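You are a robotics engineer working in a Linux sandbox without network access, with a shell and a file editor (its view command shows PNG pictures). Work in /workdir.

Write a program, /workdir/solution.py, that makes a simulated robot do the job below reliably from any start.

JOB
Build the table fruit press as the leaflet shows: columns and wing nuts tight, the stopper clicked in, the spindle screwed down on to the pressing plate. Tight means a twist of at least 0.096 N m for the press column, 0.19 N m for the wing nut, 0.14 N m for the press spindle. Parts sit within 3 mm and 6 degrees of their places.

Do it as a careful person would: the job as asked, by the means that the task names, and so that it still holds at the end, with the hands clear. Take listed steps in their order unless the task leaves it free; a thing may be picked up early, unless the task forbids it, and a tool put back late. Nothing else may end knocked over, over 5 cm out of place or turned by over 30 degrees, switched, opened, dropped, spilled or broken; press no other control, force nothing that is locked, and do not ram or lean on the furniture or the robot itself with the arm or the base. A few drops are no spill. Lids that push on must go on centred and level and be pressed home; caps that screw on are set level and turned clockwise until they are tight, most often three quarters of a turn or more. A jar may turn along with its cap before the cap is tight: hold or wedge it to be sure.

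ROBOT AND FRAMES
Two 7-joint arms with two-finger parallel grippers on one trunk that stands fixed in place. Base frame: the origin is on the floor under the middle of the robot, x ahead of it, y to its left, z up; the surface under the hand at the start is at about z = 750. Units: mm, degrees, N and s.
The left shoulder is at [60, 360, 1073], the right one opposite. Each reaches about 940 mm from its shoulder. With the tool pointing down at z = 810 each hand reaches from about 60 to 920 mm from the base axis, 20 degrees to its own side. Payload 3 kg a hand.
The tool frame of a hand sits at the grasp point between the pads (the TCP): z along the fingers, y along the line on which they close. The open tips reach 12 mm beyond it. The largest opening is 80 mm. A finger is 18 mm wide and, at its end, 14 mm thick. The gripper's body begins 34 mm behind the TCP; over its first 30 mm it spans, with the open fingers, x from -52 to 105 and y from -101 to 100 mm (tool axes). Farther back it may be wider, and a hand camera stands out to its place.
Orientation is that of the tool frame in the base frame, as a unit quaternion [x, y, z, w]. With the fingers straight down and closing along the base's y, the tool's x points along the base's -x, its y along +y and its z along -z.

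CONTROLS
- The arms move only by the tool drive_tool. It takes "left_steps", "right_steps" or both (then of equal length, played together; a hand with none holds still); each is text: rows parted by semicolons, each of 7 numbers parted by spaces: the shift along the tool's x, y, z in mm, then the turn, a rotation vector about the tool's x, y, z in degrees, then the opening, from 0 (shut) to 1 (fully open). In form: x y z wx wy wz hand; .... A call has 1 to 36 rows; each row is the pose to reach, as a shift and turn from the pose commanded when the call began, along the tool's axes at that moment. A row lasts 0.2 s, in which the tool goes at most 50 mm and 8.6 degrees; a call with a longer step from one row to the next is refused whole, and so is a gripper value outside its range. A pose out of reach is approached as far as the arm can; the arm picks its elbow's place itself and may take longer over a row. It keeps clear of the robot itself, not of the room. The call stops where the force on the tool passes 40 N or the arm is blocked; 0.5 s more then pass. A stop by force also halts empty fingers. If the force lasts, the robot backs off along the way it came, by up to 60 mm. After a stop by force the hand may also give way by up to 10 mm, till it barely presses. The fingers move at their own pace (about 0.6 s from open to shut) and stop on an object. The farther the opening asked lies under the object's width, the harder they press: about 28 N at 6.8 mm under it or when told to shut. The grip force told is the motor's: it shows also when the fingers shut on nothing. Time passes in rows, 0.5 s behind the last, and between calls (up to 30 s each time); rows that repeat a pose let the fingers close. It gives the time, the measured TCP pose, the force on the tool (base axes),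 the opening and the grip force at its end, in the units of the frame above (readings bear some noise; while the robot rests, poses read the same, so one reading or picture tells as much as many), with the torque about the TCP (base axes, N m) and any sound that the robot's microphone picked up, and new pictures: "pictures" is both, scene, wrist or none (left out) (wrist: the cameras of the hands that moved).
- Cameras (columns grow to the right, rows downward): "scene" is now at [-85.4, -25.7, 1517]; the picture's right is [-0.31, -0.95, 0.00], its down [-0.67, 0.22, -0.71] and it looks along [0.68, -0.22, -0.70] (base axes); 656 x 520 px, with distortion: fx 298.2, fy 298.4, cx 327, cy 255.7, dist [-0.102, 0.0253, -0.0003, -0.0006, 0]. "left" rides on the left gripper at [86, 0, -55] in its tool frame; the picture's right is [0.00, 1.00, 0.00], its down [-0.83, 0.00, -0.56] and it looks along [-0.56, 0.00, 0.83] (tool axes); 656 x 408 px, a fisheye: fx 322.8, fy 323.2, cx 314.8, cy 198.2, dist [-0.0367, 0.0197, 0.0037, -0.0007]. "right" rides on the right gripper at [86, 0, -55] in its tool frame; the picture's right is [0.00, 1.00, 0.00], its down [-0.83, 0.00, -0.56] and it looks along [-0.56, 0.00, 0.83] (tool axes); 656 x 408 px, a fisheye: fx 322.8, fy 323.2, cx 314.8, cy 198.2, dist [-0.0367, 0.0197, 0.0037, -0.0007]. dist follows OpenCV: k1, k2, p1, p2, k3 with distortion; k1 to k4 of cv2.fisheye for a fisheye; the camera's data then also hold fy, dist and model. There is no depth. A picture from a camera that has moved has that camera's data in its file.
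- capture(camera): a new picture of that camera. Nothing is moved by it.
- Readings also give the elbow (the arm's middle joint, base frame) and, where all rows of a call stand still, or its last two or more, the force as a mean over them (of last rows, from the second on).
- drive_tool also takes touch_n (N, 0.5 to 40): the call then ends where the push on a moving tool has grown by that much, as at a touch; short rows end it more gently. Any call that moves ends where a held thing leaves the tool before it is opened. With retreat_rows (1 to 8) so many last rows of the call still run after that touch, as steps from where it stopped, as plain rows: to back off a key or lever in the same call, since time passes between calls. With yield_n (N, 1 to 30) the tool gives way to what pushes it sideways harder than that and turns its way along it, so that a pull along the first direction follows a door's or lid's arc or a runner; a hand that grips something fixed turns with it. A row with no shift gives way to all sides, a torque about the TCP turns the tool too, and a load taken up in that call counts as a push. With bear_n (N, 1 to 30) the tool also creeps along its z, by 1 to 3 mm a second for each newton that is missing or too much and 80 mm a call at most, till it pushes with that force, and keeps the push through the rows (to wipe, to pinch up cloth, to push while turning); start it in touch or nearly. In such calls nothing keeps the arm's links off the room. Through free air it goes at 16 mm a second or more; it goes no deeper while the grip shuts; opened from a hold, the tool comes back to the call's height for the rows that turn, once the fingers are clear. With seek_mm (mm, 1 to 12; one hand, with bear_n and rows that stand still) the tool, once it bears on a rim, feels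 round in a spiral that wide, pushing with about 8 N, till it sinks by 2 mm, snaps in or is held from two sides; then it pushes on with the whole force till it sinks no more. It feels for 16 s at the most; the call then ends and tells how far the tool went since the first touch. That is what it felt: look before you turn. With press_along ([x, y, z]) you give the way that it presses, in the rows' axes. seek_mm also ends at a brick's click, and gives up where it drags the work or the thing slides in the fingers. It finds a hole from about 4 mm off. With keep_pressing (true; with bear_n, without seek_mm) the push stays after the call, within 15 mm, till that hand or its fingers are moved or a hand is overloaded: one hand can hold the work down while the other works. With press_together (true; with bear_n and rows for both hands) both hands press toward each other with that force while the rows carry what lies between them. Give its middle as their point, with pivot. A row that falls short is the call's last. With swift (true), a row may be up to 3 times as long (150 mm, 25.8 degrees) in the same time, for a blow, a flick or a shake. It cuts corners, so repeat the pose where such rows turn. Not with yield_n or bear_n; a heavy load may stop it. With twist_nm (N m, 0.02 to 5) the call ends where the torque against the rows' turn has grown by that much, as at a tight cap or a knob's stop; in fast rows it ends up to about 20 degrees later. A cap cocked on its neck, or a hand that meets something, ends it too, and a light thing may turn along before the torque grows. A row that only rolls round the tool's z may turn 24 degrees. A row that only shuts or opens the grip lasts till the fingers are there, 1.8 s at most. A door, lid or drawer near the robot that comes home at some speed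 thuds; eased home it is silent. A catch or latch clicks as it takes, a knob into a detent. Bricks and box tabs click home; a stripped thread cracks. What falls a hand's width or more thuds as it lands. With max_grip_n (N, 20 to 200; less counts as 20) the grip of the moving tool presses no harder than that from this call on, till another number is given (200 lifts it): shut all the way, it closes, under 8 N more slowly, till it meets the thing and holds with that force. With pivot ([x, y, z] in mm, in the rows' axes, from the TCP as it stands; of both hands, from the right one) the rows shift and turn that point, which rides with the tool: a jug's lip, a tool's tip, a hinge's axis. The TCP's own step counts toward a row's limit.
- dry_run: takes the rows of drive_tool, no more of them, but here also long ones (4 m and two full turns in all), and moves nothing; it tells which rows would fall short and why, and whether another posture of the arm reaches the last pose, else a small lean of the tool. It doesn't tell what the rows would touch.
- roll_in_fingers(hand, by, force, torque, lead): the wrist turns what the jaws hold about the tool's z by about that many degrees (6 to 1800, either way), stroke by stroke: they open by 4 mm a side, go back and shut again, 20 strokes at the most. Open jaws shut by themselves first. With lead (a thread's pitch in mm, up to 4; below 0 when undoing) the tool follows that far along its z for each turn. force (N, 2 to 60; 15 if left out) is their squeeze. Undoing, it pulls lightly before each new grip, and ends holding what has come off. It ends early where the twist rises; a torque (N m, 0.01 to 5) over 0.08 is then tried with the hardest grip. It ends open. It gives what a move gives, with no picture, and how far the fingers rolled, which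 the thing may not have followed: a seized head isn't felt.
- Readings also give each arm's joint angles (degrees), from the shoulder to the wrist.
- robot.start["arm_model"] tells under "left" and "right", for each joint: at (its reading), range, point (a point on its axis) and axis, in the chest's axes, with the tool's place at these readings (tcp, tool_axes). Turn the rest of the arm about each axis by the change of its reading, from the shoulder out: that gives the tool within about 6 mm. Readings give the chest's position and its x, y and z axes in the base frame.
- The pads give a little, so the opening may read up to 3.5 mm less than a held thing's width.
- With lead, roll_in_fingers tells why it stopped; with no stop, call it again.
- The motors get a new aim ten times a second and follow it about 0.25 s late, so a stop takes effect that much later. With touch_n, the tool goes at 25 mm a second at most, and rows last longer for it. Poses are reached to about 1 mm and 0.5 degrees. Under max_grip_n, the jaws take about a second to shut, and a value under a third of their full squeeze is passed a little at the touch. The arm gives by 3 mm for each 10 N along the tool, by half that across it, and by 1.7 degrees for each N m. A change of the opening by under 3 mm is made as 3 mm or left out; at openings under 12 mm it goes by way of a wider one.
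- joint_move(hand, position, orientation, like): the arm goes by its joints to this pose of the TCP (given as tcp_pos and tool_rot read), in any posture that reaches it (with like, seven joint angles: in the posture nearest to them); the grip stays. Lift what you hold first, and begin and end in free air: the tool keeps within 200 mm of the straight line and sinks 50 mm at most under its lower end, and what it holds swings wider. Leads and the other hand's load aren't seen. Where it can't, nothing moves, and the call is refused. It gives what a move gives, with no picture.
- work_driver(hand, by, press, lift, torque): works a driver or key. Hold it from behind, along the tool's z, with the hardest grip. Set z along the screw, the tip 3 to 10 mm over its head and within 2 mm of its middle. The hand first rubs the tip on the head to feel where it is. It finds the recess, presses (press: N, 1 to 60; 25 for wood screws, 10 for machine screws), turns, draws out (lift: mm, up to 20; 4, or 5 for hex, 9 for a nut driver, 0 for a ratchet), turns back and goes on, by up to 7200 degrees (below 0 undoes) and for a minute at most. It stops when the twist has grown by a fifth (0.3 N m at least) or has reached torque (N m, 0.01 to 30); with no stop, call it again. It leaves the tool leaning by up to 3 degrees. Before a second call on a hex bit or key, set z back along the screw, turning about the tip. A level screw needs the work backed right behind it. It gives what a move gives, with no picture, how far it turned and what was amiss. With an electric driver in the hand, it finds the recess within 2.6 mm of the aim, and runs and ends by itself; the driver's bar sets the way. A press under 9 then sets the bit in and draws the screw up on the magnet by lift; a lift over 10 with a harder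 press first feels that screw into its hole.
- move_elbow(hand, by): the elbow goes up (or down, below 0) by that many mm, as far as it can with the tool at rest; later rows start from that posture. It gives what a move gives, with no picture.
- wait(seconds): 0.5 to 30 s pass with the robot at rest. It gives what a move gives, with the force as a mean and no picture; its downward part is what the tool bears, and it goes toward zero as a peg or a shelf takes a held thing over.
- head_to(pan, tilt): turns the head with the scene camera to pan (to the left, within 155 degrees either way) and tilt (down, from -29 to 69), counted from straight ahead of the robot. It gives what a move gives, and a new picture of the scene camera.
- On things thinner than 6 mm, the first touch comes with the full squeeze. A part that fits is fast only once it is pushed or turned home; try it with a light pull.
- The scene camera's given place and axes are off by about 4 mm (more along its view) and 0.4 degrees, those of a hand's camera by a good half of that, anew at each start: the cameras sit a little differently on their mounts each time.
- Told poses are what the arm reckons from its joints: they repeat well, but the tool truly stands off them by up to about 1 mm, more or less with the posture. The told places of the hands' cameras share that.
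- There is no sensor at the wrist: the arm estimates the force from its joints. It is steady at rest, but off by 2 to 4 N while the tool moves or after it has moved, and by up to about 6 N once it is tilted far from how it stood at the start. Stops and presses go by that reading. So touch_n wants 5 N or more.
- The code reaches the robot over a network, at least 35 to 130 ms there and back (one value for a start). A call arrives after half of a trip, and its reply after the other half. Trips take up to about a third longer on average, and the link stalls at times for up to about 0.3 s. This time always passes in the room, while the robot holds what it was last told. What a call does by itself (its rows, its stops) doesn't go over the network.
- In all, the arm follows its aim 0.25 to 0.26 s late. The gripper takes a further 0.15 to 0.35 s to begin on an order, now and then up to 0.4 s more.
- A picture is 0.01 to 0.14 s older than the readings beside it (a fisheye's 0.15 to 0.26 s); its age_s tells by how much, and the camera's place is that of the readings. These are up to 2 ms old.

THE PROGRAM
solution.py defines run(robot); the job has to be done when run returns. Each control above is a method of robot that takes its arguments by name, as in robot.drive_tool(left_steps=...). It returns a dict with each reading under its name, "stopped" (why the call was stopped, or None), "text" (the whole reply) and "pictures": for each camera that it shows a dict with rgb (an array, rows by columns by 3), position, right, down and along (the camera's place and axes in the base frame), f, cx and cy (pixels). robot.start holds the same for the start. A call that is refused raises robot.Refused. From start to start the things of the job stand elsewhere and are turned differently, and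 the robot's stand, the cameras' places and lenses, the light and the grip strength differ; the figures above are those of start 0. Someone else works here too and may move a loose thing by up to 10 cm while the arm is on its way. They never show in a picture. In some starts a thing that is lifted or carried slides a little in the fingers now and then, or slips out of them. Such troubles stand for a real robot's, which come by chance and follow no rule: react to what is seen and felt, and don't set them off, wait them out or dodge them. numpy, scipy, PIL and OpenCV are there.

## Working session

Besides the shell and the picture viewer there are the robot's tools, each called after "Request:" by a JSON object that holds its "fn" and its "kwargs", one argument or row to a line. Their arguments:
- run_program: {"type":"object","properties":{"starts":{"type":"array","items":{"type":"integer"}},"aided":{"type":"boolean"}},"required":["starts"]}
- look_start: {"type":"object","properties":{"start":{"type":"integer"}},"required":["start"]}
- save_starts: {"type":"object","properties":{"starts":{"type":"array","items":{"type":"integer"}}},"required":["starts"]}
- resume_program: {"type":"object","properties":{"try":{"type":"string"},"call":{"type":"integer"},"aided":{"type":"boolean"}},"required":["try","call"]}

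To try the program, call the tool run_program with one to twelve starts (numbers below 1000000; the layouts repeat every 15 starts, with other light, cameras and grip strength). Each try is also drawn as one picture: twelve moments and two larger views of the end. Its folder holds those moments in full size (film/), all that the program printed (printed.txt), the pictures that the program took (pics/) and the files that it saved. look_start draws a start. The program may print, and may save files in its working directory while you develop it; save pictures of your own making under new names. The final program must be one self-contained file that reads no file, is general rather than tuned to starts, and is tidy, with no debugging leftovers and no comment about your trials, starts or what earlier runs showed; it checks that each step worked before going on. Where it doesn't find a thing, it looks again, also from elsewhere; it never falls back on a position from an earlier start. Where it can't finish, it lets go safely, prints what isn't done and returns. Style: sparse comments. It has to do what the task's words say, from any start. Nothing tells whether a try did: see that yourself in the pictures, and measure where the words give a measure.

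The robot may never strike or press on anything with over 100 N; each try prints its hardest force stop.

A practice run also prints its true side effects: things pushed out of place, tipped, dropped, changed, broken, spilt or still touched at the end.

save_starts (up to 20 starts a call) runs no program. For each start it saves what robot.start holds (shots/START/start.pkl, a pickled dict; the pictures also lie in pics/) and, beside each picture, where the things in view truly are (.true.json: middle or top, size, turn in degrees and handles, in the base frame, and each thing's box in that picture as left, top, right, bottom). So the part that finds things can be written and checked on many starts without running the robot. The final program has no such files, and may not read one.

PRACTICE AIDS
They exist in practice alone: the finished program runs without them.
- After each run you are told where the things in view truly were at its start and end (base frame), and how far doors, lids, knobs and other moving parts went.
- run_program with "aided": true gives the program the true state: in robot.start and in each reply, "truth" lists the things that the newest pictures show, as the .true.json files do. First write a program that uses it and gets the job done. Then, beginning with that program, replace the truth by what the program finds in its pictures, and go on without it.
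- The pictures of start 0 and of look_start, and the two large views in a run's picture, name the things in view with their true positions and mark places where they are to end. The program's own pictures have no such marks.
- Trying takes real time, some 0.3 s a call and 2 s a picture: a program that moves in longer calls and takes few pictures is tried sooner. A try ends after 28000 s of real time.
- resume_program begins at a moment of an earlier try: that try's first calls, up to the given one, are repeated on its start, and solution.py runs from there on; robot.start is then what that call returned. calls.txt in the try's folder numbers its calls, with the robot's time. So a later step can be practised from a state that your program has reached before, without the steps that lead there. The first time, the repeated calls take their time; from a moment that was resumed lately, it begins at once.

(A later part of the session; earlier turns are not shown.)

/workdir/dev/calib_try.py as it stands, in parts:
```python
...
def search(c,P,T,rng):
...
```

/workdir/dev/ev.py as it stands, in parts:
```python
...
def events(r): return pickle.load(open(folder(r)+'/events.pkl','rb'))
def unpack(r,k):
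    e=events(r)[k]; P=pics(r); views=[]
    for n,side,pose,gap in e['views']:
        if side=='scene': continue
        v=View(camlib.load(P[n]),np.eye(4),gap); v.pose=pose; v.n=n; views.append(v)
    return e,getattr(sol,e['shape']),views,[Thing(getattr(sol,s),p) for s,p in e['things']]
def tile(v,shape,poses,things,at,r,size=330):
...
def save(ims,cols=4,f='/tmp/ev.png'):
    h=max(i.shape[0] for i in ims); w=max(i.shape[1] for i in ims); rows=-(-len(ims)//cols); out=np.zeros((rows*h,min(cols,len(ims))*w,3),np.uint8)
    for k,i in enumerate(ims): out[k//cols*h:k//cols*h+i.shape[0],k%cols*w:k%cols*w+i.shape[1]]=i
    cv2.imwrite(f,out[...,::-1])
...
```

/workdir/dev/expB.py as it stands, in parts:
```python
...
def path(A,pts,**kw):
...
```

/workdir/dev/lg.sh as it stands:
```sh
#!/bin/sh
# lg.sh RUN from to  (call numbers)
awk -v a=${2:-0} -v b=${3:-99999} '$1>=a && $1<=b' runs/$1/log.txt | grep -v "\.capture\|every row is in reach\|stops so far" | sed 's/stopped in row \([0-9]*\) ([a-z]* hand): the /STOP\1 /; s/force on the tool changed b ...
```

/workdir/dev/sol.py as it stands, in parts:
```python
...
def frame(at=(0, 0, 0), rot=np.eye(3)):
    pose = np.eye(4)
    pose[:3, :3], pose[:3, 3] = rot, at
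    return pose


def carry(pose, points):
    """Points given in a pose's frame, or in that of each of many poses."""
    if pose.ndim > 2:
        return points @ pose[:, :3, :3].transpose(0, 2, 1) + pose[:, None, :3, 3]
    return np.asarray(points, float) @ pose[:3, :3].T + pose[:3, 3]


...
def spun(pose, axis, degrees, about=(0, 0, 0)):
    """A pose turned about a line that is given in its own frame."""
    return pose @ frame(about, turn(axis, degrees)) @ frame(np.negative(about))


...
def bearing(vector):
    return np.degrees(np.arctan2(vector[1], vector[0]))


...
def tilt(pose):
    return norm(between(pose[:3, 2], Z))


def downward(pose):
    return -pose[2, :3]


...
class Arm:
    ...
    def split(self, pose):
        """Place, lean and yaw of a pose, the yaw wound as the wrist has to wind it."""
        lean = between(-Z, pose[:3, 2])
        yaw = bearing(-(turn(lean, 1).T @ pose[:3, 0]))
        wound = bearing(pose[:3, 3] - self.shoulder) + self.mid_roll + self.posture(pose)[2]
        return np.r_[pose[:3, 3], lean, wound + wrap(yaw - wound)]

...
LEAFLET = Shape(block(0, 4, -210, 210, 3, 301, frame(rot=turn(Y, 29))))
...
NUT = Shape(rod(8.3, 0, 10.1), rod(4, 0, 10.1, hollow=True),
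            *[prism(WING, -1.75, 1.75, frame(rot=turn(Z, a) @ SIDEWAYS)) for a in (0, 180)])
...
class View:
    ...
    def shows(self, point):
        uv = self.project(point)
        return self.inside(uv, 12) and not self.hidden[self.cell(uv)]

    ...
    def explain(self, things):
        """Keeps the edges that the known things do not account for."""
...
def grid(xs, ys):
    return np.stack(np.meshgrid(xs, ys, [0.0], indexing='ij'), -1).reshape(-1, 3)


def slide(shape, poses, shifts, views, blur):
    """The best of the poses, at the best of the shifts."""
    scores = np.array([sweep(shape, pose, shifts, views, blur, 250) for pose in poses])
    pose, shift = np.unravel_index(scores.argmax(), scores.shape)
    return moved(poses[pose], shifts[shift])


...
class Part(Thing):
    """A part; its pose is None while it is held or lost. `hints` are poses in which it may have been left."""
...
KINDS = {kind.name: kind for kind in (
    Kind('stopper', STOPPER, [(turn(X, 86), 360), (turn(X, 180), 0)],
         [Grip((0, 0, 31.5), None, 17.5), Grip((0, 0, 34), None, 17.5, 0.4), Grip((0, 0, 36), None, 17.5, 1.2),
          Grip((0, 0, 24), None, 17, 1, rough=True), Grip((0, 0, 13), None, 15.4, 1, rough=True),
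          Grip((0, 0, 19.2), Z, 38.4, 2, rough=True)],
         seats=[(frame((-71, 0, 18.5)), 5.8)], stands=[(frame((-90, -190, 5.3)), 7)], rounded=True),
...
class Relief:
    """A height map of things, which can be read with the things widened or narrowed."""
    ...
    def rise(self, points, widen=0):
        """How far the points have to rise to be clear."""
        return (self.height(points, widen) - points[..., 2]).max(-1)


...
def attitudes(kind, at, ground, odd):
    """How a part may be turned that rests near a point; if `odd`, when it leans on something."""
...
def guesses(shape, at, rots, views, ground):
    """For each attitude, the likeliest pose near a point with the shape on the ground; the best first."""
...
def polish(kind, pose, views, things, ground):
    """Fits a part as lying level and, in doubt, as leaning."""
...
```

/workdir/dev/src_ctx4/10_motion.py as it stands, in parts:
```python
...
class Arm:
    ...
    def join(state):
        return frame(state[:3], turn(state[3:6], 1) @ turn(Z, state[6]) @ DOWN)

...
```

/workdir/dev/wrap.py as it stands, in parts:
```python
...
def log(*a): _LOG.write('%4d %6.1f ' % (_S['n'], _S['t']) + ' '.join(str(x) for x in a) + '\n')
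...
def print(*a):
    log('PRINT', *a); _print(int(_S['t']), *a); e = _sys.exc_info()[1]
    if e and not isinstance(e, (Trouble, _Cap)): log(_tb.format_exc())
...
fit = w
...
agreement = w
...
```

View /tmp/ev.png

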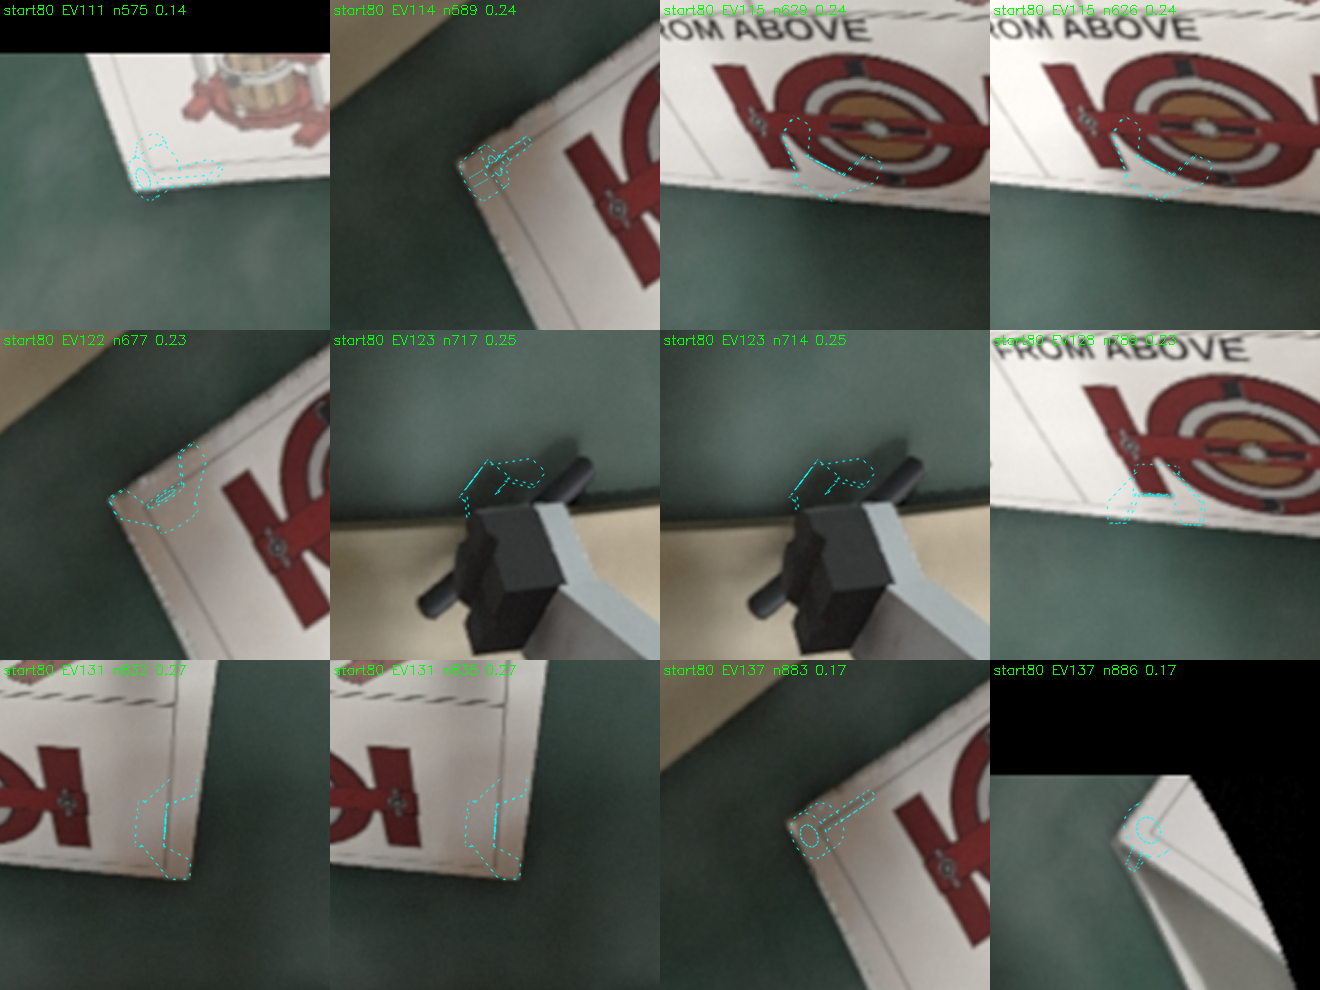

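```bash
cd /workdir && for r in runs/015_* runs/016_* runs/018_*; do s=${r##*start}; echo "L$((s%15)) $r $(grep 'fit.*LEAFLET' $r/log.txt | sed 's/.*LEAFLET 0.00//; s/ d\[.*//; s/  */ /g' | tr '\n' ' ') $(grep 'measure_base BASE' $r/log.txt | tail -1 | sed 's/.*BASE 0.00//; s/ t0.*//')"; done | sort -V
```

```text
L0 runs/015_start165  [ 943.3 -288.4 750. ] t0.0 y-0  [ 942.2 -285.8 750. ] t0.0 y-1   [ 629.6 -210.8  760.8]
L0 runs/018_start180  [ 882.5 -295.7 750. ] t0.0 y-2  [ 883.7 -285.9 749.9] t0.1 y-1   [ 629.8 -208.5  761.6]
L1 runs/015_start31  [899.8 -90.6 750. ] t0.0 y10  [890.6 -95.1 750.1] t0.1 y10   [629.7 -60.  761.6]
L1 runs/016_start46  [882.2 -94.7 750. ] t0.0 y9  [889.3 -94.5 750. ] t0.2 y10   [628.6 -60.  760.9]
L1 runs/018_start61  [892.4 -90.1 750. ] t0.0 y9  [891.5 -94. 750. ] t0.3 y10   [630.5 -59.9 761.1]
L2 runs/016_start32  [ 890.9 -221.8 750. ] t0.0 y2  [ 887.8 -227.5 750. ] t0.0 y2   [ 629.1 -109.   761.5]
L3 runs/015_start18  [ 922.3 -132.9 750. ] t0.0 y4  [ 918.1 -135.5 750. ] t0.0 y3   [ 630.  -160.   761.7]
L3 runs/018_start48  [ 913.9 -127.4 750. ] t0.0 y4  [ 917. -134.1 750. ] t0.1 y3   [ 629.9 -160.5  761.5]
L4 runs/015_start34  [ 870.6 -171.9 750. ] t0.0 y-0  [ 876. -171.7 750. ] t0.1 y-1   [ 630.1 -208.9  761.7]
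L4 runs/016_start49  [ 868.1 -170.3 750. ] t0.0 y-0  [ 874.4 -172.1 750. ] t0.2 y-1   [ 628.5 -209.   761.9]
L5 runs/015_start35  [1011.2 -56. 750. ] t0.0 y-4  [1002.3 -49.6 750. ] t0.0 y-2   [ 729.2 -158.4  761.6]
L5 runs/016_start50  [1000.5 -50.1 750. ] t0.0 y-5  [994.9 -47.7 750. ] t0.1 y-6   [ 729.8 -158.7  761.5]
L5 runs/018_start65  [995.2 -48.6 750. ] t0.0 y-6  [996.8 -48.8 750. ] t0.1 y-5   [ 729.9 -160.2  761.6]
L5 runs/018_start80  [1025.9 -50.9 750. ] t0.0 y-5  [1021.6 -56.5 750. ] t0.1 y-4   [ 729.1 -160.8  761.5]
L6 runs/015_start21  [ 912.4 -141. 750. ] t0.0 y-4  [ 905.4 -133.9 750. ] t0.1 y-4   [ 631.  -110.7  761.6]
L6 runs/018_start51  [ 906.5 -138.1 750. ] t0.0 y-4  [ 905.7 -135.1 750. ] t0.1 y-4   [ 629.8 -109.9  762.4]
L7 runs/015_start37  [896.9 25.9 750. ] t0.0 y7  [894.3 30.2 749.9] t0.1 y7   [629.5 -59.4 761.1]
L7 runs/016_start52  [904.1 33.4 750. ] t0.0 y7  [894.2 29.9 750. ] t0.2 y7   [628.7 -59.4 761.6]
L7 runs/018_start67  [907.3 26.7 750. ] t0.0 y7  [896.3 29.6 750. ] t0.1 y7   [629.7 -59.2 762.2]
L8 runs/016_start38  [900.3 -67.7 750. ] t0.0 y-14  [895.6 -73.9 750.1] t0.2 y-14   [ 629.6 -109.   761.6]
L9 runs/015_start24  [871.8 -37.7 750. ] t0.0 y-1  [876.3 -39.1 750.1] t0.1 y-1   [ 629.4 -158.6  761.3]
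L9 runs/016_start39  [880.1 -46. 750. ] t0.0 y-1  [877.5 -39.2 750. ] t0.0 y-1   [ 630.6 -158.6  761.4]
L10 runs/015_start40  [ 885.5 -116.4 750. ] t0.0 y-7  [ 880.8 -114.6 750. ] t0.1 y-7   [629.4 -60.3 761.2]
L10 runs/016_start55  [ 880.1 -126.8 750. ] t0.0 y-6  [ 878.7 -131.3 750. ] t0.1 y-7   [630.8 -59.3 761. ]
L10 runs/018_start70  [ 872.1 -137.4 750. ] t0.0 y-8  [ 878. -131.7 750.1] t0.1 y-7   [629.6 -60.7 760.9]
L11 runs/015_start41  [ 901.2 -113.4 750. ] t0.0 y11  [ 892.4 -124.5 750.1] t0.2 y12   [ 629.4 -109.6  761.6]
L11 runs/016_start56  [ 899.1 -122.2 750. ] t0.0 y12  [ 893.3 -124. 750.1] t0.1 y12   [ 630.6 -109.4  761.3]
L11 runs/018_start71  [ 896.3 -115.6 750. ] t0.0 y12  [ 893.5 -124.3 750.2] t0.2 y12   [ 629.9 -110.6  761.8]
L12 runs/015_start42  [ 893.2 -100.6 750. ] t0.0 y5  [ 892.9 -102. 750.1] t0.1 y5   [631.1 -60.5 761.5]
L12 runs/016_start57  [875.5 -98.4 750. ] t0.0 y6  [ 891.6 -100.9 750.1] t0.3 y6   [629.9 -59.2 761.5]
L12 runs/018_start72  [892.9 -98.5 750. ] t0.0 y6  [ 892.3 -100.6 750.1] t0.2 y5   [630.8 -59.2 761. ]
L13 runs/015_start43  [957.5 78.8 750. ] t0.0 y-3  [956.2 81.5 750. ] t0.1 y-4   [679.5  -8.1 761.5]
L13 runs/016_start58  [964.5 75.5 750. ] t0.0 y-3  [953.5 79.8 749.9] t0.1 y-4   [678.8  -9.1 761.5]
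L13 runs/018_start73  [952. 70.6 750. ] t0.0 y-3  [954.7 78.7 749.9] t0.1 y-4   [679.6 -11.4 761.1]
L14 runs/016_start44  [ 953.1 -245.7 750. ] t0.0 y-5  [ 946.9 -246.6 750. ] t0.1 y-4   [ 679.7 -159.7  761.8]
L14 runs/018_start59  [ 931.6 -259.2 750. ] t0.0 y-3  [ 934.4 -249.6 750. ] t0.2 y-3   [ 681.  -160.2  761.4]
```

```bash
cd /workdir/dev && cat > t41.py <<'EOF'
"""leaflet refit on all runs"""
from ev import *
for d in sorted(glob.glob('/workdir/runs/01[568]_start*'),key=lambda d:(int(d.split('start')[1])%15,d)):
    run=os.path.basename(d)
    if len(sys.argv)>1 and int(run.split('start')[1])%15 not in map(int,sys.argv[1:]): continue
    k=[i for i,e in enumerate(events(run)) if e['shape']=='LEAFLET'][-1]
    e,shape,views,things=unpack(run,k); t=time.process_time()
    for v in views: v.explain(things)
    p=e['p0']
    p=slide(LEAFLET,[spun(p,Z,a) for a in range(-6,7,2)],grid(np.arange(-70,71,5),np.arange(-30,31,5)),views,5)
    q=fit(LEAFLET,p,views,things,(10,10,.1,.1,.1,3),p,(10,8,6,4,3))
    print('L%d'%(int(run.split('start')[1])%15),run,e['p1'][:2,3],p[:2,3],q[:2,3],'%.0f'%bearing(q[:3,0]),'%.1fs'%(time.process_time()-t),flush=True)
EOF
python3 t41.py 0 5 10 14 13 4
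```

```text
L0 015_start165 [ 942.19 -285.77] [ 883.29 -288.41] [ 884.68 -288.82] -1 1.7s
L0 018_start180 [ 883.74 -285.95] [ 882.45 -285.65] [ 883.74 -285.94] -1 1.6s
L4 015_start34 [ 875.99 -171.73] [ 875.61 -171.89] [ 875.99 -171.73] -1 1.5s
L4 016_start49 [ 874.41 -172.06] [ 873.07 -170.29] [ 874.41 -172.06] -1 1.4s
L5 015_start35 [1002.25  -49.63] [991.17 -46.01] [994.46 -45.32] -5 1.6s
L5 016_start50 [994.87 -47.72] [995.49 -45.08] [994.87 -47.72] -6 1.7s
L5 018_start65 [996.83 -48.77] [995.22 -48.58] [996.83 -48.77] -5 1.6s
L5 018_start80 [1021.58  -56.48] [990.95 -50.9 ] [994.57 -48.7 ] -5 1.7s
L10 015_start40 [ 880.83 -114.61] [ 875.54 -131.39] [ 878.13 -132.77] -7 1.5s
L10 016_start55 [ 878.69 -131.28] [ 880.08 -131.84] [ 878.69 -131.28] -7 1.5s
L10 018_start70 [ 878.03 -131.74] [ 877.15 -132.44] [ 878.03 -131.74] -7 1.7s
L13 015_start43 [956.16  81.46] [957.53  83.84] [956.17  81.48] -4 1.7s
L13 016_start58 [953.49  79.78] [954.52  80.52] [953.49  79.79] -4 1.6s
L13 018_start73 [954.71  78.66] [952.01  80.58] [954.71  78.66] -4 1.6s
L14 016_start44 [ 946.93 -246.57] [ 933.14 -250.72] [ 932.57 -248.99] -4 1.7s
L14 018_start59 [ 934.37 -249.63] [ 931.58 -249.24] [ 934.37 -249.63] -3 1.6s
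```

```bash
cd /workdir/dev && cat > t42.py <<'EOF'
from ev import *
kinds={v.shape:v for v in KINDS.values()}; K=KINDS['nut']; ims=[]
for k in (109,110):
    e,shape,views,things=unpack('018_start80',k)
    things=[Part(kinds[t.shape],t.pose) if t.shape in kinds else t for t in things]
    for v in views: v.explain(things)
    ground=Relief([t for t in things if not isinstance(t,Part)])
    p0=frame((587,-378,769),np.array([Z,Y,-X]).T)
    p=p0
    for _ in range(2): p=fit(NUT,p,views,things,(4,4,4,10,10,10),None,(7,5,4,3,2,2))
    print(k,'true?',p[:3,3],tilt(p),downward(p),'agree %.2f'%agreement(NUT,p,views,things),'rise',[ground.rise(carry(p,NUT.points),w) for w in (0,-1,-2,-3)])
    print('  polish',[ (round(s,2),q[:3,3],downward(q)) for s,q in [polish(K,p,views,things,ground)]])
    at=np.array([577,-378,750.]); t=time.time()
    G=guesses(NUT,at,attitudes(K,at,ground,True),[v for v in views if v.shows(at+8*Z)],ground)
    for s,q in G[:6]: print('  guess %.2f'%s,q[:3,3],downward(q), '-> %.2f'%polish(K,q,views,things,ground)[0])
    print(time.time()-t)
    for v in views[:3]: ims.append(tile(v,NUT,[(p,(0,255,255))],things,carry(p,NUT.middle),40,300))
save(ims,5)
EOF
python3 t42.py
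```

```text
109 true? [ 590.74 -378.54  770.53] 94.482302446449 [-1.    0.03  0.08] agree 0.17 rise [np.float64(-0.9239386775813045), np.float64(-0.953968308700496), np.float64(-0.953968308700496), np.float64(-0.953968308700496)]
  polish [(np.float64(0.24), array([ 590.86, -381.73,  769.11]), array([-1.  ,  0.03,  0.04]))]
  guess 0.26 [ 591.76 -383.09  768.6 ] [-1. -0. -0.] -> 0.25
  guess 0.25 [ 591.28 -382.96  772.07] [-0.95 -0.    0.31] -> 0.25
  guess 0.24 [ 591.61 -380.45  772.07] [-0.95 -0.    0.31] -> 0.24
  guess 0.21 [ 592.11 -380.45  768.6 ] [-1. -0. -0.] -> 0.24
  guess 0.21 [ 586.27 -383.19  772.08] [-0.42  0.42  0.81] -> 0.08
  guess 0.19 [ 586.11 -380.45  775.29] [-0.31 -0.    0.95] -> 0.06
3.690971851348877
110 true? [ 589.35 -380.67  768.42] 90.58223476247608 [-1.   -0.04  0.01] agree 0.21 rise [np.float64(0.8573018938706127), np.float64(0.29836371986425547), np.float64(0.29836371986425547), np.float64(0.29836371986425547)]
  polish [(np.float64(0.18), array([ 585.64, -377.57,  764.16]), array([-0.95, -0.12, -0.27]))]
  guess 0.24 [ 579.18 -376.42  757.79] [-0.31 -0.   -0.95] -> 0.10
  guess 0.23 [ 587.2 -378.   768.6] [-1. -0. -0.] -> 0.19
  guess 0.22 [ 585.4  -382.85  772.07] [-0.95 -0.    0.31] -> 0.19
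  guess 0.21 [ 586.37 -377.94  772.07] [-0.95 -0.    0.31] -> 0.11
  guess 0.20 [ 582.95 -373.15  763.63] [-0.95 -0.   -0.31] -> 0.12
  guess 0.20 [ 589.31 -380.64  768.6 ] [-1. -0. -0.] -> 0.19
3.971121072769165
```

```bash
cd /workdir/dev && python3 ev.py 018_start180 125::2 126::2 128::2 130::2 138::2 139::2; W=200 sh -c 'cd ..; sh dev/lg.sh 018_start180 826 960' | grep -v "travel/go\|park/go"
```

```text
 826 1248.0 EV138 find SPINDLE 0.26 [611.3 -662.9 786.6] t103.6 y167 
 835 1272.0 EV139 find SPINDLE 0.42 [627.2 -592.9 840.5] t178.6 y167 
 873 1308.6 EV140 find SPINDLE 0.25 [610.7 -663.6 784.2] t101.7 y167 
 881 1343.8 EV141 find SPINDLE 0.33 [642.1 -524.3 767.2] t86.5 y-12 
 890 1368.5 EV142 find SPINDLE 0.38 [625.8 -593.2 840.5] t178.9 y-13 
 928 1409.2 EV143 find SPINDLE 0.25 [642.5 -524.1 773.5] t91.8 y-13 
 936 1447.5 EV144 find SPINDLE 0.25 [643.2 -528 791.2] t107.8 y-13 
 936 1447.5 > plan spindle
 937 1447.5 LEG right c12.1 R [633.3 -570 784.4] L25 Y-103 -> spot[682.5 -564 776.4] L4 Y-90 grip[-0.1 6.8 43.2] w11.5 short4
 937 1447.5 > pick spindle
 940 1481.5 EV145 fit:pick SPINDLE 0.00 [643.3 -528 791.2] t107.8 y-13 d[0.1 0 0 ] r[0 0 0.1] 
 940 1481.5 still False
 941 1482.5 .r pick/lower_round n1 [632.4 -581.9 812.4] L25 Y-103 g23.3 F [-2 -3 16] T-0.24 q [-126, -25, 88] 
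 942 1483.6 .r lower_round/feel n7 [631.9 -582 813.2] L25 Y-103 g23.3 F [0 -2 6] T-0.30 q [-126, -25, 88] STOP3 touch
 942 1483.6 PRINT spindle: the fingers met something
 943 1484.5 .r free_hand/fingers n2 [631.4 -582.6 813.3] L25 Y-103 g23.3 F [0 -1 7] T-0.16 q [-126, -25, 88] 
 944 1485.9 .r free_hand/back_off n4 [626.8 -596.7 843.2] L25 Y-103 g23.3 F [0 0 -0] T-0.19 q [-124, -23, 87] 
 944 1485.9 > advance spindle
 944 1485.9 > find spindle
 950 1490.4 EV146 find SPINDLE 0.29 [609.8 -664 767.9] t87.1 y167 
 952 1502.6 PRINT time cap
```

View /tmp/ev.png

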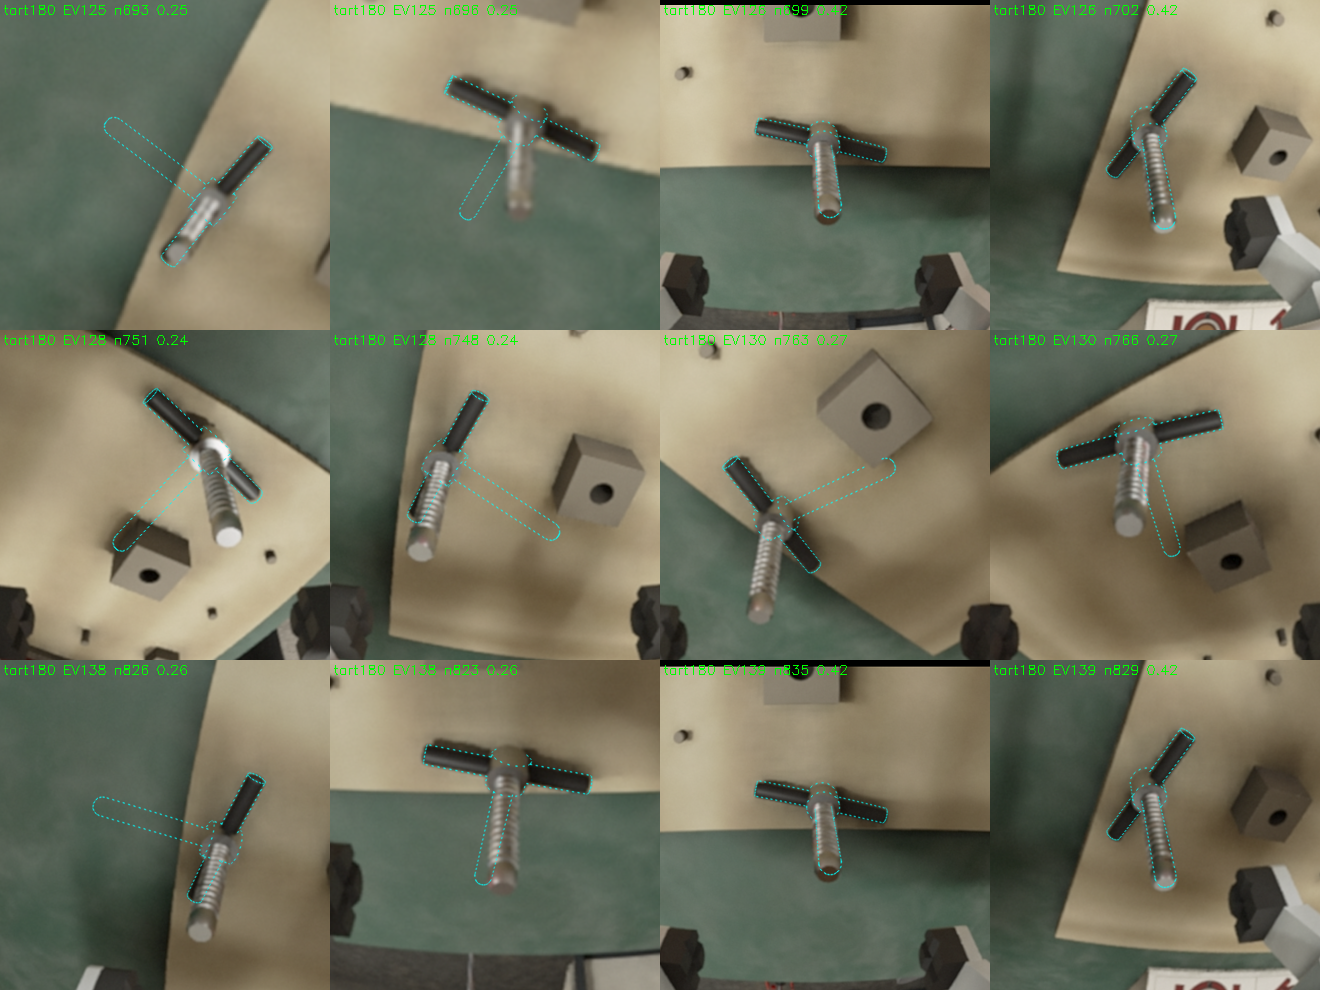

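```bash
cd /workdir && python3 - <<'EOF'
import glob,re,collections,numpy as np
D=collections.defaultdict(list)
for f in sorted(glob.glob('runs/01[568]_start*/log.txt')):
    if 'start80' in f or 'start180' in f: continue
    for l in open(f):
        m=re.search(r'EV(\d+) (find|take_stock) (\w+) (\d\.\d\d) (.*)',l)
        if m: D[m[2],m[3]].append((float(m[4]),f[5:17].split('/')[0]+':'+m[1]))
for k,v in sorted(D.items()):
    v.sort(); print(k,len(v),np.percentile([a for a,_ in v],[5,25,50,75]).round(2),' '.join('%.2f@%s'%(a,b.replace('_start','_')) for a,b in v[:9]))
EOF
sed -n 278,296p src/50_job.py; W=200 sh dev/lg.sh 018_start180 68 76;  W=200 sh dev/lg.sh 018_start180 120 131
```

```text
('find', 'BAR') 31 [0.   0.08 0.24 0.38] 0.00@016_50:119 0.00@016_50:120 0.00@016_50:122 0.00@016_50:124 0.00@016_50:125 0.00@016_50:132 0.00@016_50:133 0.07@016_50:123 0.10@016_50:107
('find', 'COLUMN') 2 [0.42 0.44 0.46 0.49] 0.42@015_37:21 0.51@015_37:22
('find', 'HOOP') 34 [0.43 0.48 0.51 0.53] 0.43@015_40:87 0.43@018_59:95 0.43@018_70:88 0.46@015_24:90 0.46@018_48:89 0.47@015_37:90 0.47@016_39:87 0.47@018_71:85 0.48@016_50:87
('find', 'NUT') 104 [0.33 0.36 0.4  0.42] 0.30@016_44:124 0.31@018_48:113 0.32@015_21:102 0.32@016_46:98 0.33@015_35:106 0.33@016_46:106 0.33@016_56:107 0.33@018_48:105 0.33@018_51:103
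('find', 'PLATE') 42 [0.39 0.47 0.51 0.55] 0.32@015_42:98 0.39@015_37:102 0.39@015_42:99 0.41@015_37:100 0.42@015_37:99 0.42@016_50:93 0.43@015_42:104 0.43@016_32:94 0.44@015_165:8
('find', 'SLAT') 8 [0.46 0.47 0.5  0.51] 0.45@015_40:56 0.47@015_35:35 0.47@016_32:29 0.50@015_40:68 0.50@016_52:54 0.50@016_52:68 0.54@016_58:59 0.55@016_32:35
('find', 'SPINDLE') 64 [0.21 0.39 0.41 0.43] 0.13@015_40:129 0.14@015_40:128 0.15@015_40:130 0.19@015_40:131 0.31@016_55:116 0.32@018_70:120 0.35@015_42:125 0.37@015_37:140 0.37@015_40:116
('find', 'STOPPER') 86 [0.17 0.25 0.37 0.42] 0.10@015_34:25 0.11@015_34:33 0.13@015_34:30 0.13@015_43:26 0.17@015_34:32 0.17@015_34:36 0.17@015_43:25 0.18@015_34:28 0.18@015_34:31
('take_stock', 'HOOP') 34 [0.43 0.45 0.48 0.5 ] 0.40@015_42:6 0.42@018_71:6 0.43@015_41:6 0.44@015_40:6 0.44@016_49:6 0.44@016_56:6 0.44@018_61:6 0.44@018_70:6 0.45@016_46:6
('take_stock', 'NUT') 68 [0.28 0.32 0.35 0.38] 0.24@016_49:10 0.27@015_43:10 0.28@015_34:10 0.28@016_56:10 0.29@015_21:10 0.29@015_35:9 0.29@016_50:10 0.30@015_43:9 0.30@016_44:10
('take_stock', 'PLATE') 34 [0.39 0.47 0.5  0.51] 0.00@015_165:7 0.34@016_55:7 0.42@018_70:7 0.44@015_31:7 0.45@016_56:7 0.46@015_43:7 0.46@016_46:7 0.46@018_61:7 0.47@016_38:7
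('take_stock', 'SPINDLE') 34 [0.32 0.34 0.37 0.38] 0.28@016_46:8 0.31@015_34:8 0.32@016_49:8 0.32@016_50:8 0.33@015_18:8 0.33@016_55:8 0.33@018_61:8 0.34@016_44:8 0.34@018_67:8
('take_stock', 'STOPPER') 34 [0.27 0.3  0.32 0.34] 0.26@016_44:11 0.27@015_40:11 0.27@016_55:11 0.27@018_59:11 0.27@018_70:11 0.28@018_72:11 0.29@016_39:11 0.29@016_46:11 0.30@015_24:11

    def enter(self, arm, goal):
        """Lowers the part into its goal, feeling for the way in; tells whether it went in."""
        kind = arm.load.kind
        if not goal.depth:
            arm.move(self.above(arm, goal, 6))
            return arm.feel(-22 * Z)
        pecks = {STOPPER: SPIRAL, SLAT: PECKS}.get(kind.shape)
        height, sill, rim = goal.depth + 3, min(0.6 * goal.depth, goal.depth - 3.5), 0
        for aside in pecks or PECKS[:1] * 2:
            arm.align(self.above(arm, goal, height, aside), arm.hold[:3, 3])
            touched = arm.feel(-(height + 6) * Z, step=3 if kind.shape is STOPPER else 4.5)
            if touched and not pecks and sill < self.left_to_go(arm, goal) < goal.depth + 6:
                rim = self.left_to_go(arm, goal)
                arm.bear(8, seek_mm=3)
            left = self.left_to_go(arm, goal)
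            if left < -3 or left > goal.depth + 10:
                break
            if touched and left < sill + 2 * (left < rim - 3):
 69 126.6 .r travel/go n10 [519.6 -369.8 810.3] L4 Y138 g30.0 F [-1 0 1] T-0.17 q [35, -43, -106] 
 70 126.6 EV14 fit:pick STOPPER 0.00 [498.1 -350.6 768.4] t86.0 y48 d[-0.4 0.1 0 ] r[0 0 0.3] | est-true [-0.6 1.7 -0.2] tilt 85
 70 126.6 still True
 71 127.6 .r pick/lower_round n1 [520.7 -370.3 799.1] L4 Y139 g30.0 F [-1 1 2] T0.04 q [33, -45, -105] 
 72 129.3 .r lower_round/feel n6 [521.1 -371.1 775.6] L4 Y139 g30.0 F [0 1 2] T0.05 q [28, -51, -100] 
 73 130.3 .r lower_round/feel n3 [520.8 -371.3 775 ] L4 Y139 g30.0 F [0 1 2] T-0.08 q [28, -51, -100] STOP3 force on the tool passed its limit at 40 N (the readings are from after the 
 74 131.1 .r pick/lower_round n1 [520.9 -371.3 775.7] L4 Y139 g30.0 F [1 1 1] T-0.06 q [28, -51, -100] 
 75 132.5 .r pick/fingers n2 [520.9 -371.4 775.6] L4 Y139 g16.6 F [1 1 1] T-0.06 q [28, -51, -100] 
 76 133.4 .r transfer/pick n2 [521 -371.7 799.3] L4 Y139 g16.6 F [-1 0 0] T-0.21 q [33, -45, -105] 
 76 133.4 > put
 120 181.2 .r let_go/back_off n4 [590.8 -208.9 838.7] L45 Y0 g29.5 F [-1 2 1] T-0.19 q [39, -16, 26] 
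 120 181.2 > confirm stopper
 121 181.2 EV22 inspect STOPPER 0.22 [559.3 -208.5 779.7] t1.2 y-90 d[-0.1 0 -0.4] r[0.3 -1.1 0 ] | est-true [-0.1 1.5 -1.1] tilt 0
 121 181.2 < confirm True 
 121 181.2 > click_in stopper
 123 183.5 .r travel/go n7 [559 -208.2 851.5] L0 Y15 g0.0 F [0 1 1] T-0.14 q [46, -33, 25] 
 124 185.5 .r click_in/feel n7 [559.8 -208.4 831.6] L0 Y15 g0.0 F [0 1 2] T-0.03 q [43, -36, 27] STOP7 touch
 125 186.9 .r click_in/bear n4 [560.4 -208.1 831.4] L0 Y15 g0.0 F [-3 -1 15] T0.02 q [43, -36, 27] 
 126 188.2 .r click_in/bear n4 [560 -208.3 831.3] L0 Y15 g0.0 F [-3 0 22] T0.01 q [43, -36, 27] 
 127 189.2 .r click_in/bear n4 [561 -208.9 830.4] L0 Y15 g1.0 F [0 1 3] T-0.05 q [43, -36, 27] STOP3 force on the tool passed its limit at 40 N (the readings are from after the snap 
 128 190.6 .r click_in/back_off n4 [560.5 -208.6 864.7] L0 Y15 g0.0 F [1 2 1] T-0.16 q [47, -30, 23] 
 129 192.2 .r back_off/raise_elbow n1 [560.6 -208.5 864.9] L0 Y15 g0.0 F [1 1 1] T0.00 q [12, -6, 6] 
 130 194.0 .r click_in/fingers n2 [560.5 -208.4 864.8] L0 Y15 g60.0 F [1 1 1] T0.01 q [12, -6, 6] 
 130 194.0 > confirm stopper
 131 194.0 EV23 inspect STOPPER 0.31 [559.2 -208.5 779.8] t0.9 y-90 d[-0.1 -0.1 0.2] r[0.3 0.5 0.1] | est-true [0 1.3 0 ] tilt 0
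 131 194.0 < confirm True 
 131 194.0 real 1093 cpu 136 MB 218
 131 194.0 > mount column
 131 194.0 > advance column
 131 194.0 > plan column
```

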